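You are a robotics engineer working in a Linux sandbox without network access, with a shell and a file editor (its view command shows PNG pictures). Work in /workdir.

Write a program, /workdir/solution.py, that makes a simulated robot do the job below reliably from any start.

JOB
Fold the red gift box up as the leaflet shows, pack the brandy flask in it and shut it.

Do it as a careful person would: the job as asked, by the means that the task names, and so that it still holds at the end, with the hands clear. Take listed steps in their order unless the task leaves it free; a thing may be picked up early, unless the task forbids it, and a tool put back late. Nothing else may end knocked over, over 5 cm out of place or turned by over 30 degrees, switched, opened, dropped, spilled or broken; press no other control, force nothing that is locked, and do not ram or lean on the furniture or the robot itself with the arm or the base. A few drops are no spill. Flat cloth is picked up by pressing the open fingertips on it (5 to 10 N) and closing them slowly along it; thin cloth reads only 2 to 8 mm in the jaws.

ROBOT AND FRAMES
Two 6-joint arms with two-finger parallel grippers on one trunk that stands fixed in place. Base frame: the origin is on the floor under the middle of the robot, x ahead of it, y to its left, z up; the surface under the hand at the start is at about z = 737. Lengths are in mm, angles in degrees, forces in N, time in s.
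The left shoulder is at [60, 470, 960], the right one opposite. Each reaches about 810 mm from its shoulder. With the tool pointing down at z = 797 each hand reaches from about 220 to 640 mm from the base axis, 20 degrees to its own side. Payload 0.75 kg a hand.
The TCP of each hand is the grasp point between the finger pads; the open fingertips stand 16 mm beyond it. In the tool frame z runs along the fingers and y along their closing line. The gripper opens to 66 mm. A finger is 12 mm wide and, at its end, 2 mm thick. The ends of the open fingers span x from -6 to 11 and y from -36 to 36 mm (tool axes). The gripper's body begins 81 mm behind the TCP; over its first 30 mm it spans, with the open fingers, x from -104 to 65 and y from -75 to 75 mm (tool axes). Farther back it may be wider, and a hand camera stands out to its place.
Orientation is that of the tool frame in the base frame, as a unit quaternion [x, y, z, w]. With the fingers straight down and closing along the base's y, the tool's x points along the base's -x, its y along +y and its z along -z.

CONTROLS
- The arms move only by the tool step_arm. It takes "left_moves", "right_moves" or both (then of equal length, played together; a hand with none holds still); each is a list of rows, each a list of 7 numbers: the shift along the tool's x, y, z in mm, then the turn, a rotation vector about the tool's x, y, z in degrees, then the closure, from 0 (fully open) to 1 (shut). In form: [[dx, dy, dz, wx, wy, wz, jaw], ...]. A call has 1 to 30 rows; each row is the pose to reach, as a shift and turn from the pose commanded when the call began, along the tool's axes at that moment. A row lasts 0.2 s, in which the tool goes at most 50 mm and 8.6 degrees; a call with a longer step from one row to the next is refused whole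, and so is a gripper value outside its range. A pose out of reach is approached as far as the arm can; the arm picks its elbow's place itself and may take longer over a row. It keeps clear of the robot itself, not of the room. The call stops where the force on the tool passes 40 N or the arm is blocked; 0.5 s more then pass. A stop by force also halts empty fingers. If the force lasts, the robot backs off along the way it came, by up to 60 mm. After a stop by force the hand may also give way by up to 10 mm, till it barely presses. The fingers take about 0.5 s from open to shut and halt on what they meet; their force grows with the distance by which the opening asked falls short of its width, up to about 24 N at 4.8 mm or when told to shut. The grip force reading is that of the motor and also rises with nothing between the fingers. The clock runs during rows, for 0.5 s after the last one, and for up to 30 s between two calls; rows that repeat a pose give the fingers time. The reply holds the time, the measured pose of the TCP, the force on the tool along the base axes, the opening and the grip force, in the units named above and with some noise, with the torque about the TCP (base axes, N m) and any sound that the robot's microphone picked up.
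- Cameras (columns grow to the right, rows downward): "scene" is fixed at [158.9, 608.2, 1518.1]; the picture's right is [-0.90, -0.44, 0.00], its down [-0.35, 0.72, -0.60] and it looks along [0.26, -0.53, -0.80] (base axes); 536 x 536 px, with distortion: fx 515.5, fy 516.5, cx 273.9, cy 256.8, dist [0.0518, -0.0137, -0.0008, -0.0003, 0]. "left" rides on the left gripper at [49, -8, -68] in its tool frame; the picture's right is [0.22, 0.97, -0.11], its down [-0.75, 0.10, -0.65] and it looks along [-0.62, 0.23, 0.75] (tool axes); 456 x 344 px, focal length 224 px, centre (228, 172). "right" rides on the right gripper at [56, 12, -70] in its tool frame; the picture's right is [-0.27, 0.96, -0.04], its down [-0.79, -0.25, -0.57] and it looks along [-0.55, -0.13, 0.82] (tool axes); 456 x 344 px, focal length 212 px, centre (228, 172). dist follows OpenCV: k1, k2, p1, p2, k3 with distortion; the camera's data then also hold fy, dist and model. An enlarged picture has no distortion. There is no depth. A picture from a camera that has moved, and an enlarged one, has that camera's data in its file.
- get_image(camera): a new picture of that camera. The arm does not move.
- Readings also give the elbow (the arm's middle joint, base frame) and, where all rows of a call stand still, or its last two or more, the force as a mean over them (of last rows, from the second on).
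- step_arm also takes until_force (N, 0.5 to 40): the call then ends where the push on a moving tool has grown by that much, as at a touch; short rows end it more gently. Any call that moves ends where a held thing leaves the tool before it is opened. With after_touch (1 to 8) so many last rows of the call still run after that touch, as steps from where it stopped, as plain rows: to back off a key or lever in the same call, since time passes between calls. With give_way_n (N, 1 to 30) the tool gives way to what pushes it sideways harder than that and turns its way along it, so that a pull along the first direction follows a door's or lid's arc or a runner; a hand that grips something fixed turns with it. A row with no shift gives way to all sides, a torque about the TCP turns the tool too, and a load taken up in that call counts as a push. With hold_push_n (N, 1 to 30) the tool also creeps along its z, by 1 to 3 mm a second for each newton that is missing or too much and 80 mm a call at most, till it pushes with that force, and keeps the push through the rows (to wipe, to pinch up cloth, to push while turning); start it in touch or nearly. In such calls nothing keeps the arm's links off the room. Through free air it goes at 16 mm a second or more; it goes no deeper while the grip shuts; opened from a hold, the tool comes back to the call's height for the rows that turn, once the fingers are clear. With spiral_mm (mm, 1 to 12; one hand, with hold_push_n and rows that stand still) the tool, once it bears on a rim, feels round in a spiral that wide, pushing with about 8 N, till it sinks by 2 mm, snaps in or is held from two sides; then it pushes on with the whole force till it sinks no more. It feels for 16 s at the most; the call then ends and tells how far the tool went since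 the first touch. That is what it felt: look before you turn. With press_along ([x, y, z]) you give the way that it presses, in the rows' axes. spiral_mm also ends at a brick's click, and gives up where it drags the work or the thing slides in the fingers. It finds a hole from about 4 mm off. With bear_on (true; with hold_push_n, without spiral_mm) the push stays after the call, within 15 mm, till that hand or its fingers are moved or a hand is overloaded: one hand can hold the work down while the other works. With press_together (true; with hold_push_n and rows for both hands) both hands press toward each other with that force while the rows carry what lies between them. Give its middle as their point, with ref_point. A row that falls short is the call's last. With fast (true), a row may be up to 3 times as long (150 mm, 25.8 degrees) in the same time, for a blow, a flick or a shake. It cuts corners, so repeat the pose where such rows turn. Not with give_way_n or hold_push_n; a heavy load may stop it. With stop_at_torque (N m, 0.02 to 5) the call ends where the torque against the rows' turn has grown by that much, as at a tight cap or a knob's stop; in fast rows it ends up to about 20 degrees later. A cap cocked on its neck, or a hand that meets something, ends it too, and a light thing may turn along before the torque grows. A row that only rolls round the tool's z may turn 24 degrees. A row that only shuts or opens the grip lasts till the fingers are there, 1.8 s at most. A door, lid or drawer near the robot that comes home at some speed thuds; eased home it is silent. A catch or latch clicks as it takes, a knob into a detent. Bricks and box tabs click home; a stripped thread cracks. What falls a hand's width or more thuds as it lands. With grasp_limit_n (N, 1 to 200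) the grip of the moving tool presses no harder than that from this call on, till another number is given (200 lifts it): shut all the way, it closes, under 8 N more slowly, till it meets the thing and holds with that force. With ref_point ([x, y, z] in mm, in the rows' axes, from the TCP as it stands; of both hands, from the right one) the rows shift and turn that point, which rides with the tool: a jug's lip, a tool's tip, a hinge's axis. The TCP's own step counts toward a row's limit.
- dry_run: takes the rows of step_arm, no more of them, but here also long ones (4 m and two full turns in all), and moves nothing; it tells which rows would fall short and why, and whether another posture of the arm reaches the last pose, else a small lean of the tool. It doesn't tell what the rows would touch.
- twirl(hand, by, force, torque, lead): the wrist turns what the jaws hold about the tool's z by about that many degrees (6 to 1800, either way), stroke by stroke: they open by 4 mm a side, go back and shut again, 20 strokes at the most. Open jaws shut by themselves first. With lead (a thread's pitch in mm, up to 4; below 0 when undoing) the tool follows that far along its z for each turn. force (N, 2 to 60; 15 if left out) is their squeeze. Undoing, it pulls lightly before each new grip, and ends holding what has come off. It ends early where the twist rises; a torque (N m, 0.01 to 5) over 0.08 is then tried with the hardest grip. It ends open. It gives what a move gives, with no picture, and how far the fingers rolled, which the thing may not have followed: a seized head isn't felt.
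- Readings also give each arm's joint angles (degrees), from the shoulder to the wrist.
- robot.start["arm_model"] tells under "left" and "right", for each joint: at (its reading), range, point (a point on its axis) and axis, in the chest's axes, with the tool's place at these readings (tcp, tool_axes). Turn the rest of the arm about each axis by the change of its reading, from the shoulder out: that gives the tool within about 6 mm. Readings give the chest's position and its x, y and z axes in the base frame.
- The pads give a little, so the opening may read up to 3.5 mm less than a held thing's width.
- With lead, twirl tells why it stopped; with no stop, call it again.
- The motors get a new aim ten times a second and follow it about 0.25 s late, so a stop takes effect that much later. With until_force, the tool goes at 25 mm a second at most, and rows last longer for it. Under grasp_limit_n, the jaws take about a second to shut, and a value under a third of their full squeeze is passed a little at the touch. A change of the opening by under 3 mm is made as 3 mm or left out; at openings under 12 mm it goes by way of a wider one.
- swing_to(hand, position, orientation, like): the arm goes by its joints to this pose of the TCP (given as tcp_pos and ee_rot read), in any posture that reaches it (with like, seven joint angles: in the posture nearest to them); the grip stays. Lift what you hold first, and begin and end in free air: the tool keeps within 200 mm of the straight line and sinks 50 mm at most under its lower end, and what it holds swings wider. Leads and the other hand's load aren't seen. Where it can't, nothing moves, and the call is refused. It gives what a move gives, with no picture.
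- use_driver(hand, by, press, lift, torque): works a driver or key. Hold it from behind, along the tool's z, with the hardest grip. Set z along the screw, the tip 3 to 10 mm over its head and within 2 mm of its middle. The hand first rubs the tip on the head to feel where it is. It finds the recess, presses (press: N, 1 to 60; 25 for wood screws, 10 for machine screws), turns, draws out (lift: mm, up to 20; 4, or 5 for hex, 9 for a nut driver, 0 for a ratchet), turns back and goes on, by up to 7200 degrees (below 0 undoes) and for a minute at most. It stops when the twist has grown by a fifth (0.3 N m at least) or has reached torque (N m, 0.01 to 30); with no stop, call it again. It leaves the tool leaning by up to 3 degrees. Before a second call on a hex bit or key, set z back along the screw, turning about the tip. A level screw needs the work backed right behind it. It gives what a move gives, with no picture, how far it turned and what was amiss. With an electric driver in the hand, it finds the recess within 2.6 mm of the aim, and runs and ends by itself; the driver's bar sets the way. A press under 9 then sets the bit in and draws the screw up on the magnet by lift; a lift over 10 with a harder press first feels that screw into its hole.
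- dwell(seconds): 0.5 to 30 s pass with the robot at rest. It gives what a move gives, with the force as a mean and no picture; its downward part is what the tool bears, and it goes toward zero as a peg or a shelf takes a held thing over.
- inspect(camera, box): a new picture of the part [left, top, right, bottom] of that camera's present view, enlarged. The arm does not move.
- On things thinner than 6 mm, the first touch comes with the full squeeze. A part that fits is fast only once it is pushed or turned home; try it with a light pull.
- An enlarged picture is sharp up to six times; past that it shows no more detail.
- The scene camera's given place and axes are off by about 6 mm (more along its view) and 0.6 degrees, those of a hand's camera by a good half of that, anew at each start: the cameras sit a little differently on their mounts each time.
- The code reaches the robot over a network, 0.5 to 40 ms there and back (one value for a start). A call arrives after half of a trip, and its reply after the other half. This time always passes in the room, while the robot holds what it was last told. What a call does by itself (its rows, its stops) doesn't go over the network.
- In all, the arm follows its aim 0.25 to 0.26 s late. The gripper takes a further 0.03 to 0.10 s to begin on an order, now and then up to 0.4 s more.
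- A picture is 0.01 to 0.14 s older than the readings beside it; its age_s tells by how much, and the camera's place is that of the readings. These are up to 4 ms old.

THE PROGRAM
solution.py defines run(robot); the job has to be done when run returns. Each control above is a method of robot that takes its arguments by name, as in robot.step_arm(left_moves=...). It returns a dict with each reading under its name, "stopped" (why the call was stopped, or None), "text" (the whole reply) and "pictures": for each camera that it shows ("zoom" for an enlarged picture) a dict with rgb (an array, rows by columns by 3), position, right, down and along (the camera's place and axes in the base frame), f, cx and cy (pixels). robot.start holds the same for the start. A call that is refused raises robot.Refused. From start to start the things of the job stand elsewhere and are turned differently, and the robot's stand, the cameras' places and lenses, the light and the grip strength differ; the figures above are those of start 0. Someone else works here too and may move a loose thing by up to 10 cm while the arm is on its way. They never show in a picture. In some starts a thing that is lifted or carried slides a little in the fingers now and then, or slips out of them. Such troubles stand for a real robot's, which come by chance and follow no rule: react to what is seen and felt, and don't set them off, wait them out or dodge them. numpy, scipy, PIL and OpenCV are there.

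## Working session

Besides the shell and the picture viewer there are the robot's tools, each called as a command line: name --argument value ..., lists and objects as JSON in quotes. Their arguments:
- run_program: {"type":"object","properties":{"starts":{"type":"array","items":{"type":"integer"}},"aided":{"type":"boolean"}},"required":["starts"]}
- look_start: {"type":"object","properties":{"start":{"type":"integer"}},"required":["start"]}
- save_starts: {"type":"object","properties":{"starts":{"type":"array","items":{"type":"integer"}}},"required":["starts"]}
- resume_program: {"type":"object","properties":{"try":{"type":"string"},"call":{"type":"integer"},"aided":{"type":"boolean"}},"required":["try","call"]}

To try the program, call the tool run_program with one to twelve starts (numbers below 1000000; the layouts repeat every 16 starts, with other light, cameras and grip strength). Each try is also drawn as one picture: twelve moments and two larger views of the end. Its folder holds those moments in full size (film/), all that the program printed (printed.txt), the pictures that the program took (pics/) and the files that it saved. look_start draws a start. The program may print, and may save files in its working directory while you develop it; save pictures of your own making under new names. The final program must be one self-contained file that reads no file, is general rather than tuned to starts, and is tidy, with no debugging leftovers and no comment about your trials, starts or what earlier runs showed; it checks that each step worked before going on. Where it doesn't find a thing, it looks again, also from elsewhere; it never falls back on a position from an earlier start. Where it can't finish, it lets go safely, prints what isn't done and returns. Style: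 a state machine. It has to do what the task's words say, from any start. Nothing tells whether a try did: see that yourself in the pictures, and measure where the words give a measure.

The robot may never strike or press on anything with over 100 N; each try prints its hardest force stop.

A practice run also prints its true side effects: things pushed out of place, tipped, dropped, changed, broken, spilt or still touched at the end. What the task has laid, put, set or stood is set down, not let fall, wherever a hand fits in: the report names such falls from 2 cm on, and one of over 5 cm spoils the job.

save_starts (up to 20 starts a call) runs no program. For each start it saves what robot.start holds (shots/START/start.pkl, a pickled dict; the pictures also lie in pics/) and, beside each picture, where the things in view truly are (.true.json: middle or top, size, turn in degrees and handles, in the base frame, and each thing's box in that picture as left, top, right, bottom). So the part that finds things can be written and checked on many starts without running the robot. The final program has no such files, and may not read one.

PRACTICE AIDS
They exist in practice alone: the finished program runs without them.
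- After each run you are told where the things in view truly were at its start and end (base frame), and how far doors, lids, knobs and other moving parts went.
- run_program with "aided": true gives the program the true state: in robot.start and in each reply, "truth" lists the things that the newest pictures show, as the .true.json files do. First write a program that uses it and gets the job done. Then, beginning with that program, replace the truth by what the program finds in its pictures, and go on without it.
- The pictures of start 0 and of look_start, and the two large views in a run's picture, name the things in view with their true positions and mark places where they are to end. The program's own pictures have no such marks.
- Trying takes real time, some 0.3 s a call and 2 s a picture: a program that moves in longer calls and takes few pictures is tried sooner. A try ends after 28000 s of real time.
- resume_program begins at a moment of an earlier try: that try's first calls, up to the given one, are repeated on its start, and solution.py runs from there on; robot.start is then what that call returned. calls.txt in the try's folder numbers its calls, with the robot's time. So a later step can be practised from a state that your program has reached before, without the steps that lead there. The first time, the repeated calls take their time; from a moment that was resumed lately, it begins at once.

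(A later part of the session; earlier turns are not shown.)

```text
truly, parts that move: red gift box front wall turns from 90 (shut) to 0 (open) degrees: 0 at the start, 0 to 91.4 on the way, 90.3 at the end; red gift box back wall turns from 90 (shut) to 0 (open) degrees: -0 at the start, -0 to 137.1 on the way, 88.7 at the end; red gift box right outer wall turns from 90 (shut) to 0 (open) degrees: -0 at the start, -5.3 to 90.5 on the way, 89.5 at the end; red gift box left outer wall turns from 90 (shut) to 0 (open) degrees: -0 at the start, -6.1 to 91.1 on the way, 50.9 at the end; red gift box right front ear turns from 90 (shut) to 0 (open) degrees: -0 at the start, -0 to 137.6 on the way, 89.5 at the end; red gift box left front ear turns from 90 (shut) to 0 (open) degrees: -0 at the start, -0 to 154.4 on the way, 90.8 at the end; red gift box right back ear turns from 90 (shut) to 0 (open) degrees: 0 at the start, -3.7 to 151.8 on the way, 89.5 at the end; red gift box left back ear turns from 90 (shut) to 0 (open) degrees: 0 at the start, -3.7 to 150.7 on the way, 88.6 at the end
fold the side walls: stopped in row 29 (left hand): the force on the tool passed its limit at 40 N (the readings are from after the stop); the commanded pose is now the measured one
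fold the side walls: stopped in row 26 (left hand): the arm was blocked; the commanded pose is now the measured one
fold the side walls: stopped in row 29 (left hand): the force on the tool passed its limit at 40 N (the readings are from after the stop); the commanded pose is now the measured one
fold the side walls: stopped in row 30 (left hand): the force on the tool passed its limit at 40 N (the readings are from after the stop); the commanded pose is now the measured one

start 243: the program ran to its end; ended at 1172 s after 523 calls; force stops 2, the hardest at 40 N; side effects: gift box left inner is still touched; picture: runs/103_start243/film.png
truly, at the start (base frame, mm): red gift box middle [276.0, 203.0, 743.0], turned -75.0 degrees; brandy flask middle [449.0, 6.0, 754.0], turned 12.0 degrees; red gift box inside top [280.0, 204.0, 745.0], turned -75.0 degrees; red gift box right inner wall middle [322.0, 35.0, 743.0], turned to -0.0 degrees (shut 90.0, open 0.0); red gift box right wall top middle [314.0, 63.0, 743.0], turned to -0.0 degrees (shut 90.0, open 0.0); red gift box right outer wall middle [306.0, 92.0, 743.0], turned to -0.0 degrees (shut 90.0, open 0.0); red gift box right front ear middle [228.0, 78.0, 743.0], turned to -0.0 degrees (shut 90.0, open 0.0); red gift box right back ear middle [381.0, 120.0, 743.0], turned to 0.0 degrees (shut 90.0, open 0.0); red gift box left back ear middle [323.0, 328.0, 743.0], turned to 0.0 degrees (shut 90.0, open 0.0); red gift box left inner wall middle [230.0, 372.0, 743.0], turned to -0.0 degrees (shut 90.0, open 0.0); red gift box left wall top middle [237.0, 343.0, 743.0], turned to -0.0 degrees (shut 90.0, open 0.0); red gift box left outer wall middle [245.0, 314.0, 743.0], turned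 to -0.0 degrees (shut 90.0, open 0.0); red gift box front wall middle [199.0, 182.0, 743.0], turned to 0.0 degrees (shut 90.0, open 0.0); red gift box left lid wing middle [405.0, 339.0, 743.0], turned to 0.0 degrees (shut 90.0, open 0.0); red gift box right lid wing middle [456.0, 153.0, 743.0], turned to 0.0 degrees (shut 90.0, open 0.0); red gift box back wall middle [354.0, 225.0, 743.0], turned to -0.0 degrees (shut 90.0, open 0.0)
truly, at the end (base frame, mm): red gift box middle [432.0, 321.0, 853.0], turned -96.0 degrees; brandy flask middle [578.0, -245.0, 754.0], turned -4.0 degrees; red gift box inside top [434.0, 323.0, 850.0], turned -96.0 degrees; red gift box left wall top middle [452.0, 425.0, 951.0], turned to -7.5 degrees (shut 90.0, open 0.0); red gift box left inner wall middle [451.0, 447.0, 971.0], turned to -8.6 degrees (shut 90.0, open 0.0); red gift box left outer wall middle [445.0, 404.0, 931.0], turned to 8.9 degrees (shut 90.0, open 0.0); red gift box left front ear middle [460.0, 358.0, 936.0], turned to 87.7 degrees (shut 90.0, open 0.0); red gift box left lid wing middle [549.0, 390.0, 894.0], turned to 55.2 degrees (shut 90.0, open 0.0); red gift box front wall middle [449.0, 280.0, 895.0], turned to 87.4 degrees (shut 90.0, open 0.0); red gift box lid middle [544.0, 336.0, 822.0], turned to 1.7 degrees (shut 90.0, open 0.0); red gift box tuck flap middle [617.0, 321.0, 830.0], turned to 1.2 degrees (shut 90.0, open 0.0); leaflet middle [708.0, 254.0, 875.0], turned -84.0 degrees
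truly, parts that move: red gift box right inner wall turns from 90 (shut) to 0 (open) degrees: -0 at the start, -1 to 123.2 on the way, 88 at the end; red gift box right wall top turns from 90 (shut) to 0 (open) degrees: -0 at the start, -0.9 to 126.9 on the way, 91.2 at the end; red gift box right outer wall turns from 90 (shut) to 0 (open) degrees: -0 at the start, -6.7 to 90.5 on the way, 89.5 at the end; red gift box right front ear turns from 90 (shut) to 0 (open) degrees: -0 at the start, -0 to 157.6 on the way, 89.4 at the end; red gift box right back ear turns from 90 (shut) to 0 (open) degrees: 0 at the start, -3.6 to 149.8 on the way, 89.5 at the end; red gift box left back ear turns from 90 (shut) to 0 (open) degrees: 0 at the start, -3.6 to 150.2 on the way, 88.3 at the end; red gift box left inner wall turns from 90 (shut) to 0 (open) degrees: -0 at the start, -23.6 to 26.2 on the way, -8.6 at the end; red gift box left wall top turns from 90 (shut) to 0 (open) degrees: -0 at the start, -14.1 to 25 on the way, -7.5 at the end
fold the side walls: stopped in row 5 (left hand): the force on the tool passed its limit at 40 N (the readings are from after the stop); the commanded pose is now the measured one
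fold the side walls: the box was not recognised
fold the side walls: the box was not recognised
fold the side walls: the box was not recognised

start 244: the program ran to its end; ended at 1285 s after 583 calls; force stops 0; side effects: none; picture: runs/103_start244/film.png
truly, at the start (base frame, mm): red gift box middle [289.0, 98.0, 745.0], turned -98.0 degrees; brandy flask middle [391.0, -246.0, 756.0], turned 98.0 degrees; red gift box inside top [294.0, 97.0, 746.0], turned -98.0 degrees; red gift box left outer wall middle [307.0, 218.0, 745.0], turned to -0.0 degrees (shut 90.0, open 0.0); red gift box back wall middle [368.0, 86.0, 745.0], turned to -0.0 degrees (shut 90.0, open 0.0); red gift box left back ear middle [384.0, 203.0, 745.0], turned to 0.0 degrees (shut 90.0, open 0.0); red gift box left wall top middle [311.0, 245.0, 745.0], turned to 0.0 degrees (shut 90.0, open 0.0); red gift box front wall middle [211.0, 110.0, 745.0], turned to 0.0 degrees (shut 90.0, open 0.0); red gift box left front ear middle [229.0, 226.0, 745.0], turned to -0.0 degrees (shut 90.0, open 0.0); red gift box left inner wall middle [315.0, 271.0, 745.0], turned to 0.0 degrees (shut 90.0, open 0.0); red gift box right back ear middle [349.0, -30.0, 745.0], turned to 0.0 degrees (shut 90.0, open 0.0); red gift box right inner wall middle [264.0, -75.0, 745.0], turned to 0.0 degrees (shut 90.0, open 0.0); red gift box right wall top middle [267.0, -49.0, 745.0], turned to 0.0 degrees (shut 90.0, open 0.0); red gift box left lid wing middle [461.0, 176.0, 745.0], turned to 0.0 degrees (shut 90.0, open 0.0); red gift box lid middle [445.0, 75.0, 745.0], turned to -0.0 degrees (shut 90.0, open 0.0); red gift box right outer wall middle [271.0, -22.0, 745.0],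 turned to -0.0 degrees (shut 90.0, open 0.0)
truly, at the end (base frame, mm): red gift box middle [337.0, 38.0, 744.0], turned -81.0 degrees; brandy flask middle [338.0, 35.0, 758.0], turned 100.0 degrees; red gift box inside top [342.0, 39.0, 746.0], turned -81.0 degrees; red gift box right wall top middle [352.0, -55.0, 792.0], turned to 83.9 degrees (shut 90.0, open 0.0); red gift box right front ear middle [321.0, -60.0, 767.0], turned to 89.5 degrees (shut 90.0, open 0.0); red gift box right outer wall middle [353.0, -58.0, 768.0], turned to 89.5 degrees (shut 90.0, open 0.0); red gift box right lid wing middle [351.0, -48.0, 773.0], turned to 87.1 degrees (shut 90.0, open 0.0); red gift box right inner wall middle [352.0, -52.0, 770.0], turned to 96.5 degrees (shut 90.0, open 0.0); red gift box right back ear middle [383.0, -50.0, 766.0], turned to 89.5 degrees (shut 90.0, open 0.0); red gift box lid middle [338.0, 38.0, 790.0], turned to 91.1 degrees (shut 90.0, open 0.0); red gift box front wall middle [282.0, 29.0, 768.0], turned to 89.1 degrees (shut 90.0, open 0.0); red gift box tuck flap middle [285.0, 29.0, 767.0], turned to 88.3 degrees (shut 90.0, open 0.0); red gift box back wall middle [392.0, 47.0, 768.0], turned to 91.4 degrees (shut 90.0, open 0.0); red gift box left wall top middle [322.0, 131.0, 792.0], turned to 90.3 degrees (shut 90.0, open 0.0); red gift box left lid wing middle [323.0, 123.0, 773.0], turned to 88.6 degrees (shut 90.0, open 0.0); red gift box left inner wall middle [323.0, 127.0, 769.0], turned to 88.9 degrees (shut 90.0, open 0.0)
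truly, parts that move: red gift box left outer wall turns from 90 (shut) to 0 (open) degrees: -0 at the start, -6.7 to 90.5 on the way, 89.4 at the end; red gift box back wall turns from 90 (shut) to 0 (open) degrees: -0 at the start, -0.1 to 137 on the way, 91.4 at the end; red gift box left back ear turns from 90 (shut) to 0 (open) degrees: 0 at the start, -3.7 to 146.9 on the way, 89.5 at the end; red gift box left wall top turns from 90 (shut) to 0 (open) degrees: 0 at the start, -1.1 to 134.1 on the way, 90.3 at the end; red gift box front wall turns from 90 (shut) to 0 (open) degrees: 0 at the start, 0 to 91.2 on the way, 89.1 at the end; red gift box left front ear turns from 90 (shut) to 0 (open) degrees: -0 at the start, -0 to 155.1 on the way, 89.5 at the end; red gift box left inner wall turns from 90 (shut) to 0 (open) degrees: 0 at the start, 0 to 109.5 on the way, 88.9 at the end; red gift box right back ear turns from 90 (shut) to 0 (open) degrees: 0 at the start, -3.7 to 146.9 on the way, 89.5 at the end

start 245: the program ran to its end; ended at 1281 s after 578 calls; force stops 0; side effects: none; picture: runs/103_start245/film.png
truly, at the start (base frame, mm): red gift box middle [345.0, 131.0, 749.0], turned -54.0 degrees; brandy flask middle [611.0, -40.0, 760.0], turned -65.0 degrees; red gift box inside top [348.0, 133.0, 751.0], turned -54.0 degrees; red gift box right front ear middle [351.0, 1.0, 749.0], turned to -0.0 degrees (shut 90.0, open 0.0); red gift box right wall top middle [426.0, 20.0, 749.0], turned to 0.0 degrees (shut 90.0, open 0.0); red gift box right inner wall middle [441.0, 0.0, 749.0], turned to 0.0 degrees (shut 90.0, open 0.0); red gift box right outer wall middle [411.0, 41.0, 749.0], turned to -0.0 degrees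 (shut 90.0, open 0.0); red gift box front wall middle [286.0, 88.0, 749.0], turned to 0.0 degrees (shut 90.0, open 0.0); red gift box left lid wing middle [407.0, 293.0, 749.0], turned to 0.0 degrees (shut 90.0, open 0.0); red gift box right back ear middle [467.0, 87.0, 749.0], turned to 0.0 degrees (shut 90.0, open 0.0); red gift box tuck flap middle [517.0, 257.0, 749.0], turned to -0.0 degrees (shut 90.0, open 0.0); red gift box lid middle [462.0, 217.0, 749.0], turned to -0.0 degrees (shut 90.0, open 0.0); red gift box left back ear middle [339.0, 261.0, 749.0], turned to 0.0 degrees (shut 90.0, open 0.0); leaflet middle [680.0, 387.0, 880.0], turned -75.0 degrees; red gift box back wall middle [404.0, 175.0, 749.0], turned to -0.0 degrees (shut 90.0, open 0.0); red gift box left outer wall middle [278.0, 222.0, 749.0], turned to -0.0 degrees (shut 90.0, open 0.0)
truly, at the end (base frame, mm): red gift box middle [346.0, 28.0, 749.0], turned -77.0 degrees; red gift box inside top [350.0, 29.0, 751.0], turned -77.0 degrees; red gift box right wall top middle [366.0, -56.0, 794.0], turned to 94.7 degrees (shut 90.0, open 0.0); red gift box right front ear middle [337.0, -63.0, 771.0], turned to 89.4 degrees (shut 90.0, open 0.0); red gift box right outer wall middle [367.0, -60.0, 772.0], turned to 89.4 degrees (shut 90.0, open 0.0); red gift box right lid wing middle [364.0, -49.0, 776.0], turned to 88.1 degrees (shut 90.0, open 0.0); red gift box right inner wall middle [365.0, -53.0, 772.0], turned to 84.6 degrees (shut 90.0, open 0.0); red gift box right back ear middle [393.0, -50.0, 770.0], turned to 89.4 degrees (shut 90.0, open 0.0); red gift box lid middle [346.0, 28.0, 792.0], turned to 91.2 degrees (shut 90.0, open 0.0); red gift box front wall middle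 [296.0, 16.0, 771.0], turned to 89.0 degrees (shut 90.0, open 0.0); red gift box tuck flap middle [299.0, 17.0, 770.0], turned to 88.3 degrees (shut 90.0, open 0.0); red gift box back wall middle [395.0, 40.0, 772.0], turned to 91.6 degrees (shut 90.0, open 0.0); red gift box left wall top middle [326.0, 112.0, 794.0], turned to 94.9 degrees (shut 90.0, open 0.0); red gift box left lid wing middle [328.0, 105.0, 776.0], turned to 88.4 degrees (shut 90.0, open 0.0); red gift box left front ear middle [297.0, 105.0, 771.0], turned to 89.4 degrees (shut 90.0, open 0.0); red gift box left inner wall middle [327.0, 109.0, 772.0], turned to 84.2 degrees (shut 90.0, open 0.0)
truly, parts that move: red gift box right front ear turns from 90 (shut) to 0 (open) degrees: -0 at the start, -0 to 156.3 on the way, 89.4 at the end; red gift box right wall top turns from 90 (shut) to 0 (open) degrees: 0 at the start, -0.2 to 130.1 on the way, 94.7 at the end; red gift box right inner wall turns from 90 (shut) to 0 (open) degrees: 0 at the start, -0.4 to 119.8 on the way, 84.6 at the end; red gift box right outer wall turns from 90 (shut) to 0 (open) degrees: -0 at the start, -7.7 to 90.5 on the way, 89.4 at the end; red gift box front wall turns from 90 (shut) to 0 (open) degrees: 0 at the start, 0 to 91.1 on the way, 89 at the end; red gift box left lid wing turns from 90 (shut) to 0 (open) degrees: 0 at the start, 0 to 107.4 on the way, 88.4 at the end; red gift box right back ear turns from 90 (shut) to 0 (open) degrees: 0 at the start, -5.2 to 145.9 on the way, 89.4 at the end; red gift box tuck flap turns from 90 (shut) to 0 (open) degrees: -0 at the start, -0 to 123.6 on the way, 88.3 at the end

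start 246: the program ran to its end; ended at 1321 s after 584 calls; force stops 0; side effects: none; picture: runs/103_start246/film.png
truly, at the start (base frame, mm): red gift box middle [430.0, 172.0, 734.0], turned -68.0 degrees; brandy flask middle [504.0, -69.0, 745.0], turned 79.0 degrees; red gift box inside top [434.0, 174.0, 736.0], turned -68.0 degrees; red gift box left inner wall middle [368.0, 331.0, 734.0], turned to 0.0 degrees (shut 90.0, open 0.0); red gift box left wall top middle [377.0, 307.0, 734.0], turned to 0.0 degrees (shut 90.0, open 0.0); red gift box left outer wall middle [387.0, 282.0, 734.0], turned to -0.0 degrees (shut 90.0, open 0.0); red gift box left front ear middle [322.0, 250.0, 734.0], turned to -0.0 degrees (shut 90.0, open 0.0); red gift box left back ear middle [456.0, 303.0, 734.0], turned to 0.0 degrees (shut 90.0, open 0.0); red gift box left lid wing middle [530.0, 319.0, 734.0], turned to 0.0 degrees (shut 90.0, open 0.0); red gift box front wall middle [362.0, 146.0, 734.0], turned to 0.0 degrees (shut 90.0, open 0.0); red gift box back wall middle [499.0, 200.0, 734.0], turned to -0.0 degrees (shut 90.0, open 0.0); red gift box lid middle [565.0, 226.0, 734.0], turned to -0.0 degrees (shut 90.0, open 0.0); red gift box right front ear middle [405.0, 41.0, 734.0], turned to -0.0 degrees (shut 90.0, open 0.0); red gift box tuck flap middle [629.0, 251.0, 734.0], turned to 0.0 degrees (shut 90.0, open 0.0); red gift box right outer wall middle [474.0, 63.0, 734.0], turned to -0.0 degrees (shut 90.0, open 0.0); red gift box right inner wall middle [493.0, 14.0, 734.0], turned to 0.0 degrees (shut 90.0, open 0.0)
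truly, at the end (base frame, mm): red gift box middle [344.0, 53.0, 734.0], turned -73.0 degrees; red gift box inside top [348.0, 55.0, 736.0], turned -73.0 degrees; red gift box right wall top middle [370.0, -34.0, 781.0], turned to 94.2 degrees (shut 90.0, open 0.0); red gift box right front ear middle [342.0, -42.0, 757.0], turned to 89.4 degrees (shut 90.0, open 0.0); red gift box right outer wall middle [371.0, -37.0, 758.0], turned to 89.4 degrees (shut 90.0, open 0.0); red gift box right lid wing middle [368.0, -26.0, 762.0], turned to 88.3 degrees (shut 90.0, open 0.0); red gift box right inner wall middle [369.0, -30.0, 758.0], turned to 85.1 degrees (shut 90.0, open 0.0); red gift box lid middle [344.0, 54.0, 779.0], turned to 91.4 degrees (shut 90.0, open 0.0); red gift box front wall middle [296.0, 39.0, 757.0], turned to 89.2 degrees (shut 90.0, open 0.0); red gift box tuck flap middle [299.0, 40.0, 756.0], turned to 88.0 degrees (shut 90.0, open 0.0); red gift box back wall middle [391.0, 68.0, 758.0], turned to 91.3 degrees (shut 90.0, open 0.0); red gift box left wall top middle [318.0, 141.0, 781.0], turned to 94.9 degrees (shut 90.0, open 0.0); red gift box left lid wing middle [321.0, 133.0, 762.0], turned to 88.5 degrees (shut 90.0, open 0.0); red gift box left front ear middle [290.0, 132.0, 757.0], turned to 89.4 degrees (shut 90.0, open 0.0); red gift box left inner wall middle [319.0, 137.0, 758.0], turned to 84.2 degrees (shut 90.0, open 0.0); red gift box left outer wall middle [317.0, 144.0, 758.0], turned to 89.4 degrees (shut 90.0, open 0.0)
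truly, parts that move: red gift box left inner wall turns from 90 (shut) to 0 (open) degrees: 0 at the start, 0 to 94.8 on the way, 84.2 at the end; red gift box left wall top turns from 90 (shut) to 0 (open) degrees: 0 at the start, -3.1 to 131.5 on the way, 94.9 at the end; red gift box left outer wall turns from 90 (shut) to 0 (open) degrees: -0 at the start, -6.1 to 90.5 on the way, 89.4 at the end; red gift box left front ear turns from 90 (shut) to 0 (open) degrees: -0 at the start, -0 to 153.5 on the way, 89.4 at the end; red gift box left back ear turns from 90 (shut) to 0 (open) degrees: 0 at the start, -4.9 to 149.2 on the way, 89.4 at the end; red gift box left lid wing turns from 90 (shut) to 0 (open) degrees: 0 at the start, -3.5 to 123.6 on the way, 88.5 at the end; red gift box front wall turns from 90 (shut) to 0 (open) degrees: 0 at the start, 0 to 91.5 on the way, 89.2 at the end; red gift box back wall turns from 90 (shut) to 0 (open) degrees: -0 at the start, -0 to 137.8 on the way, 91.3 at the end

start 247: the program ran to its end; ended at 1274 s after 579 calls; force stops 0; side effects: none; picture: runs/103_start247/film.png
truly, at the start (base frame, mm): red gift box middle [256.0, 6.0, 746.0], turned -129.0 degrees; brandy flask middle [244.0, -251.0, 757.0], turned -52.0 degrees; red gift box inside top [259.0, 4.0, 747.0], turned -129.0 degrees; red gift box right lid wing middle [304.0, -161.0, 746.0], turned to 0.0 degrees (shut 90.0, open 0.0); red gift box left back ear middle [380.0, 46.0, 746.0], turned to 0.0 degrees (shut 90.0, open 0.0); red gift box left outer wall middle [330.0, 96.0, 746.0], turned to -0.0 degrees (shut 90.0, open 0.0); red gift box left wall top middle [348.0, 118.0, 746.0], turned to 0.0 degrees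 (shut 90.0, open 0.0); red gift box left inner wall middle [365.0, 138.0, 746.0], turned to 0.0 degrees (shut 90.0, open 0.0); red gift box tuck flap middle [417.0, -127.0, 746.0], turned to -0.0 degrees (shut 90.0, open 0.0); red gift box back wall middle [312.0, -40.0, 746.0], turned to -0.0 degrees (shut 90.0, open 0.0); red gift box left front ear middle [271.0, 136.0, 746.0], turned to -0.0 degrees (shut 90.0, open 0.0); red gift box left lid wing middle [429.0, -9.0, 746.0], turned to 0.0 degrees (shut 90.0, open 0.0); red gift box front wall middle [201.0, 51.0, 746.0], turned to 0.0 degrees (shut 90.0, open 0.0); red gift box lid middle [366.0, -84.0, 746.0], turned to -0.0 degrees (shut 90.0, open 0.0); red gift box right back ear middle [241.0, -124.0, 746.0], turned to 0.0 degrees (shut 90.0, open 0.0); red gift box right outer wall middle [182.0, -85.0, 746.0], turned to -0.0 degrees (shut 90.0, open 0.0)
truly, at the end (base frame, mm): red gift box middle [333.0, 22.0, 746.0], turned -78.0 degrees; brandy flask middle [334.0, 16.0, 760.0], turned -78.0 degrees; red gift box inside top [336.0, 22.0, 747.0], turned -78.0 degrees; red gift box right wall top middle [351.0, -66.0, 794.0], turned to 93.9 degrees (shut 90.0, open 0.0); red gift box right front ear middle [324.0, -72.0, 769.0], turned to 89.4 degrees (shut 90.0, open 0.0); red gift box right outer wall middle [351.0, -69.0, 770.0], turned to 89.4 degrees (shut 90.0, open 0.0); red gift box right lid wing middle [349.0, -58.0, 775.0], turned to 88.6 degrees (shut 90.0, open 0.0); red gift box right inner wall middle [350.0, -62.0, 770.0], turned to 85.3 degrees (shut 90.0, open 0.0); red gift box right back ear middle [377.0, -61.0, 768.0], turned to 89.4 degrees (shut 90.0, open 0.0); red gift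 box lid middle [333.0, 22.0, 792.0], turned to 91.4 degrees (shut 90.0, open 0.0); red gift box front wall middle [286.0, 12.0, 770.0], turned to 89.0 degrees (shut 90.0, open 0.0); red gift box tuck flap middle [289.0, 12.0, 769.0], turned to 88.1 degrees (shut 90.0, open 0.0); red gift box back wall middle [378.0, 31.0, 770.0], turned to 91.5 degrees (shut 90.0, open 0.0); red gift box left wall top middle [314.0, 110.0, 794.0], turned to 94.3 degrees (shut 90.0, open 0.0); red gift box left lid wing middle [316.0, 102.0, 775.0], turned to 88.3 degrees (shut 90.0, open 0.0); red gift box left inner wall middle [315.0, 106.0, 770.0], turned to 85.1 degrees (shut 90.0, open 0.0)
truly, parts that move: red gift box right lid wing turns from 90 (shut) to 0 (open) degrees: 0 at the start, 0 to 105.3 on the way, 88.6 at the end; red gift box left back ear turns from 90 (shut) to 0 (open) degrees: 0 at the start, -3.8 to 151.8 on the way, 89.4 at the end; red gift box left outer wall turns from 90 (shut) to 0 (open) degrees: -0 at the start, -7.9 to 90.5 on the way, 89.4 at the end; red gift box left wall top turns from 90 (shut) to 0 (open) degrees: 0 at the start, 0 to 137 on the way, 94.3 at the end; red gift box left inner wall turns from 90 (shut) to 0 (open) degrees: 0 at the start, -1.1 to 108.6 on the way, 85.1 at the end; red gift box tuck flap turns from 90 (shut) to 0 (open) degrees: -0 at the start, -0 to 123.8 on the way, 88.1 at the end; red gift box back wall turns from 90 (shut) to 0 (open) degrees: -0 at the start, -0 to 137.2 on the way, 91.5 at the end; red gift box left front ear turns from 90 (shut) to 0 (open) degrees: -0 at the start, -0 to 152.9 on the way, 89.4 at the end

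start 248: the program ran to its end; ended at 1273 s after 574 calls; force stops 0; side effects: none; picture: runs/103_start248/film.png
truly, at the start (base frame, mm): red gift box middle [257.0, 127.0, 740.0], turned -81.0 degrees; brandy flask middle [360.0, -132.0, 751.0], turned -105.0 degrees; red gift box inside top [261.0, 128.0, 742.0], turned -81.0 degrees; red gift box right inner wall middle [285.0, -47.0, 740.0], turned to 0.0 degrees (shut 90.0, open 0.0); red gift box right wall top middle [281.0, -20.0, 740.0], turned to -0.0 degrees (shut 90.0, open 0.0); red gift box right back ear middle [351.0, 28.0, 740.0], turned to 0.0 degrees (shut 90.0, open 0.0); red gift box right outer wall middle [276.0, 9.0, 740.0], turned to -0.0 degrees (shut 90.0, open 0.0); red gift box left lid wing middle [395.0, 252.0, 740.0], turned to 0.0 degrees (shut 90.0, open 0.0); red gift box right lid wing middle [428.0, 53.0, 740.0], turned to 0.0 degrees (shut 90.0, open 0.0); red gift box right front ear middle [199.0, 3.0, 740.0], turned to -0.0 degrees (shut 90.0, open 0.0); red gift box left back ear middle [314.0, 251.0, 740.0], turned to 0.0 degrees (shut 90.0, open 0.0); leaflet middle [664.0, 321.0, 871.0], turned -81.0 degrees; red gift box back wall middle [334.0, 140.0, 740.0], turned to -0.0 degrees (shut 90.0, open 0.0); red gift box lid middle [411.0, 152.0, 740.0], turned to -0.0 degrees (shut 90.0, open 0.0); red gift box tuck flap middle [483.0, 164.0, 740.0], turned to -0.0 degrees (shut 90.0, open 0.0); red gift box left inner wall middle [228.0, 301.0, 740.0], turned to 0.0 degrees (shut 90.0, open 0.0)
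truly, at the end (base frame, mm): red gift box middle [341.0, 17.0, 740.0], turned -80.0 degrees; brandy flask middle [341.0, 16.0, 754.0], turned -80.0 degrees; red gift box inside top [345.0, 18.0, 742.0], turned -80.0 degrees; red gift box right wall top middle [357.0, -72.0, 791.0], turned to 94.0 degrees (shut 90.0, open 0.0); red gift box right front ear middle [326.0, -77.0, 765.0], turned to 89.4 degrees (shut 90.0, open 0.0); red gift box right outer wall middle [357.0, -75.0, 766.0], turned to 89.5 degrees (shut 90.0, open 0.0); red gift box right lid wing middle [355.0, -64.0, 770.0], turned to 88.6 degrees (shut 90.0, open 0.0); red gift box right inner wall middle [356.0, -68.0, 766.0], turned to 85.3 degrees (shut 90.0, open 0.0); red gift box right back ear middle [386.0, -67.0, 764.0], turned to 89.5 degrees (shut 90.0, open 0.0); red gift box lid middle [341.0, 17.0, 789.0], turned to 91.1 degrees (shut 90.0, open 0.0); red gift box front wall middle [288.0, 8.0, 765.0], turned to 89.0 degrees (shut 90.0, open 0.0); red gift box tuck flap middle [291.0, 8.0, 764.0], turned to 88.4 degrees (shut 90.0, open 0.0); red gift box back wall middle [392.0, 26.0, 766.0], turned to 91.5 degrees (shut 90.0, open 0.0); red gift box left wall top middle [325.0, 106.0, 791.0], turned to 94.7 degrees (shut 90.0, open 0.0); red gift box left lid wing middle [326.0, 99.0, 770.0], turned to 88.7 degrees (shut 90.0, open 0.0); red gift box left front ear middle [295.0, 101.0, 765.0], turned to 89.4 degrees (shut 90.0, open 0.0)
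truly, parts that move: red gift box right inner wall turns from 90 (shut) to 0 (open) degrees: 0 at the start, -2.5 to 123.3 on the way, 85.3 at the end; red gift box right wall top turns from 90 (shut) to 0 (open) degrees: -0 at the start, -0.5 to 136.1 on the way, 94 at the end; red gift box right back ear turns from 90 (shut) to 0 (open) degrees: 0 at the start, -3.8 to 151.6 on the way, 89.5 at the end; red gift box right outer wall turns from 90 (shut) to 0 (open) degrees: -0 at the start, -6.5 to 90.6 on the way, 89.5 at the end; red gift box left lid wing turns from 90 (shut) to 0 (open) degrees: 0 at the start, -0.7 to 113.9 on the way, 88.7 at the end; red gift box right lid wing turns from 90 (shut) to 0 (open) degrees: 0 at the start, -2.2 to 112.2 on the way, 88.6 at the end; red gift box right front ear turns from 90 (shut) to 0 (open) degrees: -0 at the start, -0 to 151.5 on the way, 89.4 at the end; red gift box left back ear turns from 90 (shut) to 0 (open) degrees: 0 at the start, -3.9 to 149.7 on the way, 89.5 at the end

start 249: the program ran to its end; ended at 1270 s after 573 calls; force stops 0; side effects: none; picture: runs/103_start249/film.png
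truly, at the start (base frame, mm): red gift box middle [356.0, 178.0, 739.0], turned -134.0 degrees; brandy flask middle [286.0, -142.0, 750.0], turned -27.0 degrees; red gift box inside top [359.0, 175.0, 741.0], turned -134.0 degrees; red gift box left front ear middle [374.0, 312.0, 739.0], turned to -0.0 degrees (shut 90.0, open 0.0); red gift box left inner wall middle [475.0, 302.0, 739.0], turned to 0.0 degrees (shut 90.0, open 0.0); red gift box left wall top middle [455.0, 281.0, 739.0], turned to -0.0 degrees (shut 90.0, open 0.0); red gift box left outer wall middle [435.0, 261.0, 739.0], turned to -0.0 degrees (shut 90.0, open 0.0); red gift box front wall middle [297.0, 234.0, 739.0], turned to 0.0 degrees (shut 90.0, open 0.0); red gift box left back ear middle [489.0, 202.0, 739.0], turned to 0.0 degrees (shut 90.0, open 0.0); red gift box right back ear middle [337.0, 44.0, 739.0], turned to 0.0 degrees (shut 90.0, open 0.0); red gift box right inner wall middle [236.0, 54.0, 739.0], turned to 0.0 degrees (shut 90.0, open 0.0); red gift box right wall top middle [256.0, 74.0, 739.0], turned to -0.0 degrees (shut 90.0, open 0.0); red gift box right lid wing middle [405.0, -4.0, 739.0], turned to 0.0 degrees (shut 90.0, open 0.0); red gift box right outer wall middle [276.0, 95.0, 739.0], turned to -0.0 degrees (shut 90.0, open 0.0); red gift box back wall middle [414.0, 121.0, 739.0], turned to -0.0 degrees (shut 90.0, open 0.0); red gift box right front ear middle [222.0, 154.0, 739.0], turned to -0.0 degrees (shut 90.0, open 0.0)
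truly, at the end (base frame, mm): red gift box middle [345.0, 16.0, 739.0], turned -86.0 degrees; red gift box inside top [350.0, 16.0, 741.0], turned -86.0 degrees; red gift box right wall top middle [352.0, -70.0, 791.0], turned to 87.1 degrees (shut 90.0, open 0.0); red gift box right front ear middle [320.0, -72.0, 764.0], turned to 89.5 degrees (shut 90.0, open 0.0); red gift box right outer wall middle [352.0, -73.0, 765.0], turned to 89.5 degrees (shut 90.0, open 0.0); red gift box right lid wing middle [351.0, -62.0, 770.0], turned to 88.5 degrees (shut 90.0, open 0.0); red gift box right inner wall middle [351.0, -66.0, 766.0], turned to 92.3 degrees (shut 90.0, open 0.0); red gift box right back ear middle [383.0, -67.0, 763.0], turned to 89.5 degrees (shut 90.0, open 0.0); red gift box lid middle [346.0, 16.0, 788.0], turned to 91.1 degrees (shut 90.0, open 0.0); red gift box front wall middle [290.0, 12.0, 765.0], turned to 89.1 degrees (shut 90.0, open 0.0); red gift box tuck flap middle [293.0, 12.0, 764.0], turned to 88.4 degrees (shut 90.0, open 0.0); red gift box back wall middle [400.0, 20.0, 765.0], turned to 91.4 degrees (shut 90.0, open 0.0); red gift box left wall top middle [339.0, 102.0, 791.0], turned to 88.3 degrees (shut 90.0, open 0.0); red gift box left lid wing middle [340.0, 94.0, 770.0], turned to 88.7 degrees (shut 90.0, open 0.0); red gift box left inner wall middle [340.0, 98.0, 766.0], turned to 90.9 degrees (shut 90.0, open 0.0); red gift box left front ear middle [307.0, 99.0, 764.0], turned to 89.5 degrees (shut 90.0, open 0.0)
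truly, parts that move: red gift box left front ear turns from 90 (shut) to 0 (open) degrees: -0 at the start, -0 to 154 on the way, 89.5 at the end; red gift box left inner wall turns from 90 (shut) to 0 (open) degrees: 0 at the start, -1 to 110 on the way, 90.9 at the end; red gift box left wall top turns from 90 (shut) to 0 (open) degrees: -0 at the start, -1.1 to 132.6 on the way, 88.3 at the end; red gift box left outer wall turns from 90 (shut) to 0 (open) degrees: -0 at the start, -5.6 to 90.5 on the way, 89.4 at the end; red gift box front wall turns from 90 (shut) to 0 (open) degrees: 0 at the start, 0 to 91.2 on the way, 89.1 at the end; red gift box left back ear turns from 90 (shut) to 0 (open) degrees: 0 at the start, -3.6 to 148 on the way, 89.5 at the end; red gift box right back ear turns from 90 (shut) to 0 (open) degrees: 0 at the start, -3.6 to 146.2 on the way, 89.5 at the end; red gift box right inner wall turns from 90 (shut) to 0 (open) degrees: 0 at the start, 0 to 123.4 on the way, 92.3 at the end

start 252: the program ran to its end; ended at 1287 s after 583 calls; force stops 0; side effects: none; picture: runs/103_start252/film.png
truly, at the start (base frame, mm): red gift box middle [405.0, 159.0, 737.0], turned -65.0 degrees; brandy flask middle [466.0, -223.0, 748.0], turned -19.0 degrees; red gift box inside top [409.0, 161.0, 738.0], turned -65.0 degrees; red gift box left back ear middle [430.0, 291.0, 737.0], turned to 0.0 degrees (shut 90.0, open 0.0); red gift box back wall middle [477.0, 192.0, 737.0], turned to -0.0 degrees (shut 90.0, open 0.0); red gift box left lid wing middle [508.0, 314.0, 737.0], turned to 0.0 degrees (shut 90.0, open 0.0); red gift box left outer wall middle [356.0, 265.0, 737.0], turned to -0.0 degrees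 (shut 90.0, open 0.0); red gift box lid middle [548.0, 225.0, 737.0], turned to -0.0 degrees (shut 90.0, open 0.0); red gift box left wall top middle [344.0, 293.0, 737.0], turned to -0.0 degrees (shut 90.0, open 0.0); red gift box left inner wall middle [332.0, 319.0, 737.0], turned to -0.0 degrees (shut 90.0, open 0.0); red gift box tuck flap middle [615.0, 255.0, 737.0], turned to -0.0 degrees (shut 90.0, open 0.0); red gift box left front ear middle [289.0, 226.0, 737.0], turned to -0.0 degrees (shut 90.0, open 0.0); red gift box front wall middle [333.0, 126.0, 737.0], turned to 0.0 degrees (shut 90.0, open 0.0); red gift box right back ear middle [521.0, 93.0, 737.0], turned to 0.0 degrees (shut 90.0, open 0.0); red gift box right front ear middle [379.0, 28.0, 737.0], turned to -0.0 degrees (shut 90.0, open 0.0); red gift box right lid wing middle [590.0, 136.0, 737.0], turned to 0.0 degrees (shut 90.0, open 0.0)
truly, at the end (base frame, mm): red gift box middle [341.0, 17.0, 737.0], turned -84.0 degrees; red gift box inside top [345.0, 18.0, 738.0], turned -84.0 degrees; red gift box right wall top middle [351.0, -69.0, 790.0], turned to 91.9 degrees (shut 90.0, open 0.0); red gift box right front ear middle [320.0, -72.0, 762.0], turned to 89.4 degrees (shut 90.0, open 0.0); red gift box right outer wall middle [351.0, -72.0, 764.0], turned to 89.5 degrees (shut 90.0, open 0.0); red gift box right lid wing middle [350.0, -61.0, 768.0], turned to 88.8 degrees (shut 90.0, open 0.0); red gift box right inner wall middle [350.0, -65.0, 764.0], turned to 87.3 degrees (shut 90.0, open 0.0); red gift box right back ear middle [380.0, -65.0, 761.0], turned to 89.5 degrees (shut 90.0, open 0.0); red gift box lid middle [342.0, 18.0, 788.0], turned to 91.2 degrees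 (shut 90.0, open 0.0); red gift box front wall middle [288.0, 12.0, 763.0], turned to 89.0 degrees (shut 90.0, open 0.0); red gift box tuck flap middle [291.0, 12.0, 762.0], turned to 88.3 degrees (shut 90.0, open 0.0); red gift box back wall middle [393.0, 23.0, 764.0], turned to 91.4 degrees (shut 90.0, open 0.0); red gift box left wall top middle [332.0, 104.0, 790.0], turned to 94.1 degrees (shut 90.0, open 0.0); red gift box left lid wing middle [333.0, 96.0, 768.0], turned to 88.1 degrees (shut 90.0, open 0.0); red gift box left inner wall middle [332.0, 100.0, 764.0], turned to 85.7 degrees (shut 90.0, open 0.0); red gift box left front ear middle [302.0, 100.0, 762.0], turned to 89.4 degrees (shut 90.0, open 0.0)
truly, parts that move: red gift box left back ear turns from 90 (shut) to 0 (open) degrees: 0 at the start, -3.6 to 150.8 on the way, 89.5 at the end; red gift box back wall turns from 90 (shut) to 0 (open) degrees: -0 at the start, -0.1 to 137 on the way, 91.4 at the end; red gift box left lid wing turns from 90 (shut) to 0 (open) degrees: 0 at the start, -1.5 to 110.6 on the way, 88.1 at the end; red gift box left outer wall turns from 90 (shut) to 0 (open) degrees: -0 at the start, -7.7 to 90.5 on the way, 89.5 at the end; red gift box lid turns from 90 (shut) to 0 (open) degrees: -0 at the start, -58.1 to 91.2 on the way, 91.2 at the end; red gift box left wall top turns from 90 (shut) to 0 (open) degrees: -0 at the start, -3.3 to 128.6 on the way, 94.1 at the end; red gift box left inner wall turns from 90 (shut) to 0 (open) degrees: -0 at the start, -0 to 109.4 on the way, 85.7 at the end; red gift box tuck flap turns from 90 (shut) to 0 (open) degrees: -0 at the start, -0 to 124.9 on the way, 88.3 at the end

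start 258: the program ran to its end; ended at 1133 s after 474 calls; force stops 2, the hardest at 40 N; side effects: none; picture: runs/103_start258/film.png
truly, at the start (base frame, mm): red gift box middle [344.0, 239.0, 746.0], turned -71.0 degrees; brandy flask middle [519.0, -239.0, 757.0], turned -21.0 degrees; red gift box inside top [348.0, 240.0, 748.0], turned -71.0 degrees; red gift box right front ear middle [302.0, 110.0, 746.0], turned to -0.0 degrees (shut 90.0, open 0.0); red gift box right inner wall middle [400.0, 72.0, 746.0], turned to -0.0 degrees (shut 90.0, open 0.0); red gift box right wall top middle [391.0, 100.0, 746.0], turned to -0.0 degrees (shut 90.0, open 0.0); red gift box right outer wall middle [381.0, 129.0, 746.0], turned to -0.0 degrees (shut 90.0, open 0.0); red gift box front wall middle [266.0, 213.0, 746.0], turned to 0.0 degrees (shut 90.0, open 0.0); red gift box left back ear middle [386.0, 368.0, 746.0], turned to 0.0 degrees (shut 90.0, open 0.0); red gift box left outer wall middle [307.0, 349.0, 746.0], turned to -0.0 degrees (shut 90.0, open 0.0); red gift box back wall middle [423.0, 265.0, 746.0], turned to -0.0 degrees (shut 90.0, open 0.0); red gift box right back ear middle [456.0, 161.0, 746.0], turned to 0.0 degrees (shut 90.0, open 0.0); red gift box left wall top middle [298.0, 378.0, 746.0], turned to -0.0 degrees (shut 90.0, open 0.0); red gift box left lid wing middle [470.0, 383.0, 746.0], turned to 0.0 degrees (shut 90.0, open 0.0); red gift box left inner wall middle [288.0, 406.0, 746.0], turned to -0.0 degrees (shut 90.0, open 0.0); red gift box lid middle [499.0, 291.0, 746.0], turned to -0.0 degrees (shut 90.0, open 0.0)
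truly, at the end (base frame, mm): red gift box middle [376.0, -8.0, 746.0], turned -94.0 degrees; brandy flask middle [515.0, -346.0, 757.0], turned 75.0 degrees; red gift box inside top [380.0, -9.0, 748.0], turned -94.0 degrees; red gift box right lid wing middle [423.0, -109.0, 856.0], turned to 0.9 degrees (shut 90.0, open 0.0); red gift box right wall top middle [370.0, -94.0, 801.0], turned to 80.9 degrees (shut 90.0, open 0.0); red gift box tuck flap middle [427.0, -12.0, 931.0], turned to 0.0 degrees (shut 90.0, open 0.0); red gift box right outer wall middle [370.0, -97.0, 774.0], turned to 89.5 degrees (shut 90.0, open 0.0); red gift box right front ear middle [339.0, -91.0, 772.0], turned to 89.5 degrees (shut 90.0, open 0.0); red gift box right inner wall middle [370.0, -90.0, 775.0], turned to 98.3 degrees (shut 90.0, open 0.0); red gift box right back ear middle [402.0, -96.0, 772.0], turned to 89.5 degrees (shut 90.0, open 0.0); red gift box lid middle [430.0, -12.0, 854.0], turned to 3.6 degrees (shut 90.0, open 0.0)
truly, parts that move: red gift box right front ear turns from 90 (shut) to 0 (open) degrees: -0 at the start, -0 to 147.5 on the way, 89.5 at the end; red gift box right inner wall turns from 90 (shut) to 0 (open) degrees: -0 at the start, -1.1 to 121.9 on the way, 98.3 at the end; red gift box right wall top turns from 90 (shut) to 0 (open) degrees: -0 at the start, -0.3 to 132.5 on the way, 80.9 at the end; red gift box right outer wall turns from 90 (shut) to 0 (open) degrees: -0 at the start, -3.7 to 90.5 on the way, 89.5 at the end; red gift box front wall turns from 90 (shut) to 0 (open) degrees: 0 at the start, 0 to 91.4 on the way, 90.3 at the end; red gift box left back ear turns from 90 (shut) to 0 (open) degrees: 0 at the start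, -3.4 to 138.6 on the way, 85.3 at the end; red gift box left outer wall turns from 90 (shut) to 0 (open) degrees: -0 at the start, -9.9 to 90.8 on the way, 50.6 at the end; red gift box back wall turns from 90 (shut) to 0 (open) degrees: -0 at the start, -0.2 to 136.9 on the way, 88.6 at the end
fold the side walls: stopped in row 30 (left hand): the force on the tool passed its limit at 40 N (the readings are from after the stop); the commanded pose is now the measured one
fold the side walls: stopped in row 27 (left hand): the arm was blocked; the commanded pose is now the measured one
fold the side walls: stopped in row 27 (left hand): the arm was blocked; the commanded pose is now the measured one
fold the side walls: stopped in row 29 (left hand): the force on the tool passed its limit at 40 N (the readings are from after the stop); the commanded pose is now the measured one
```

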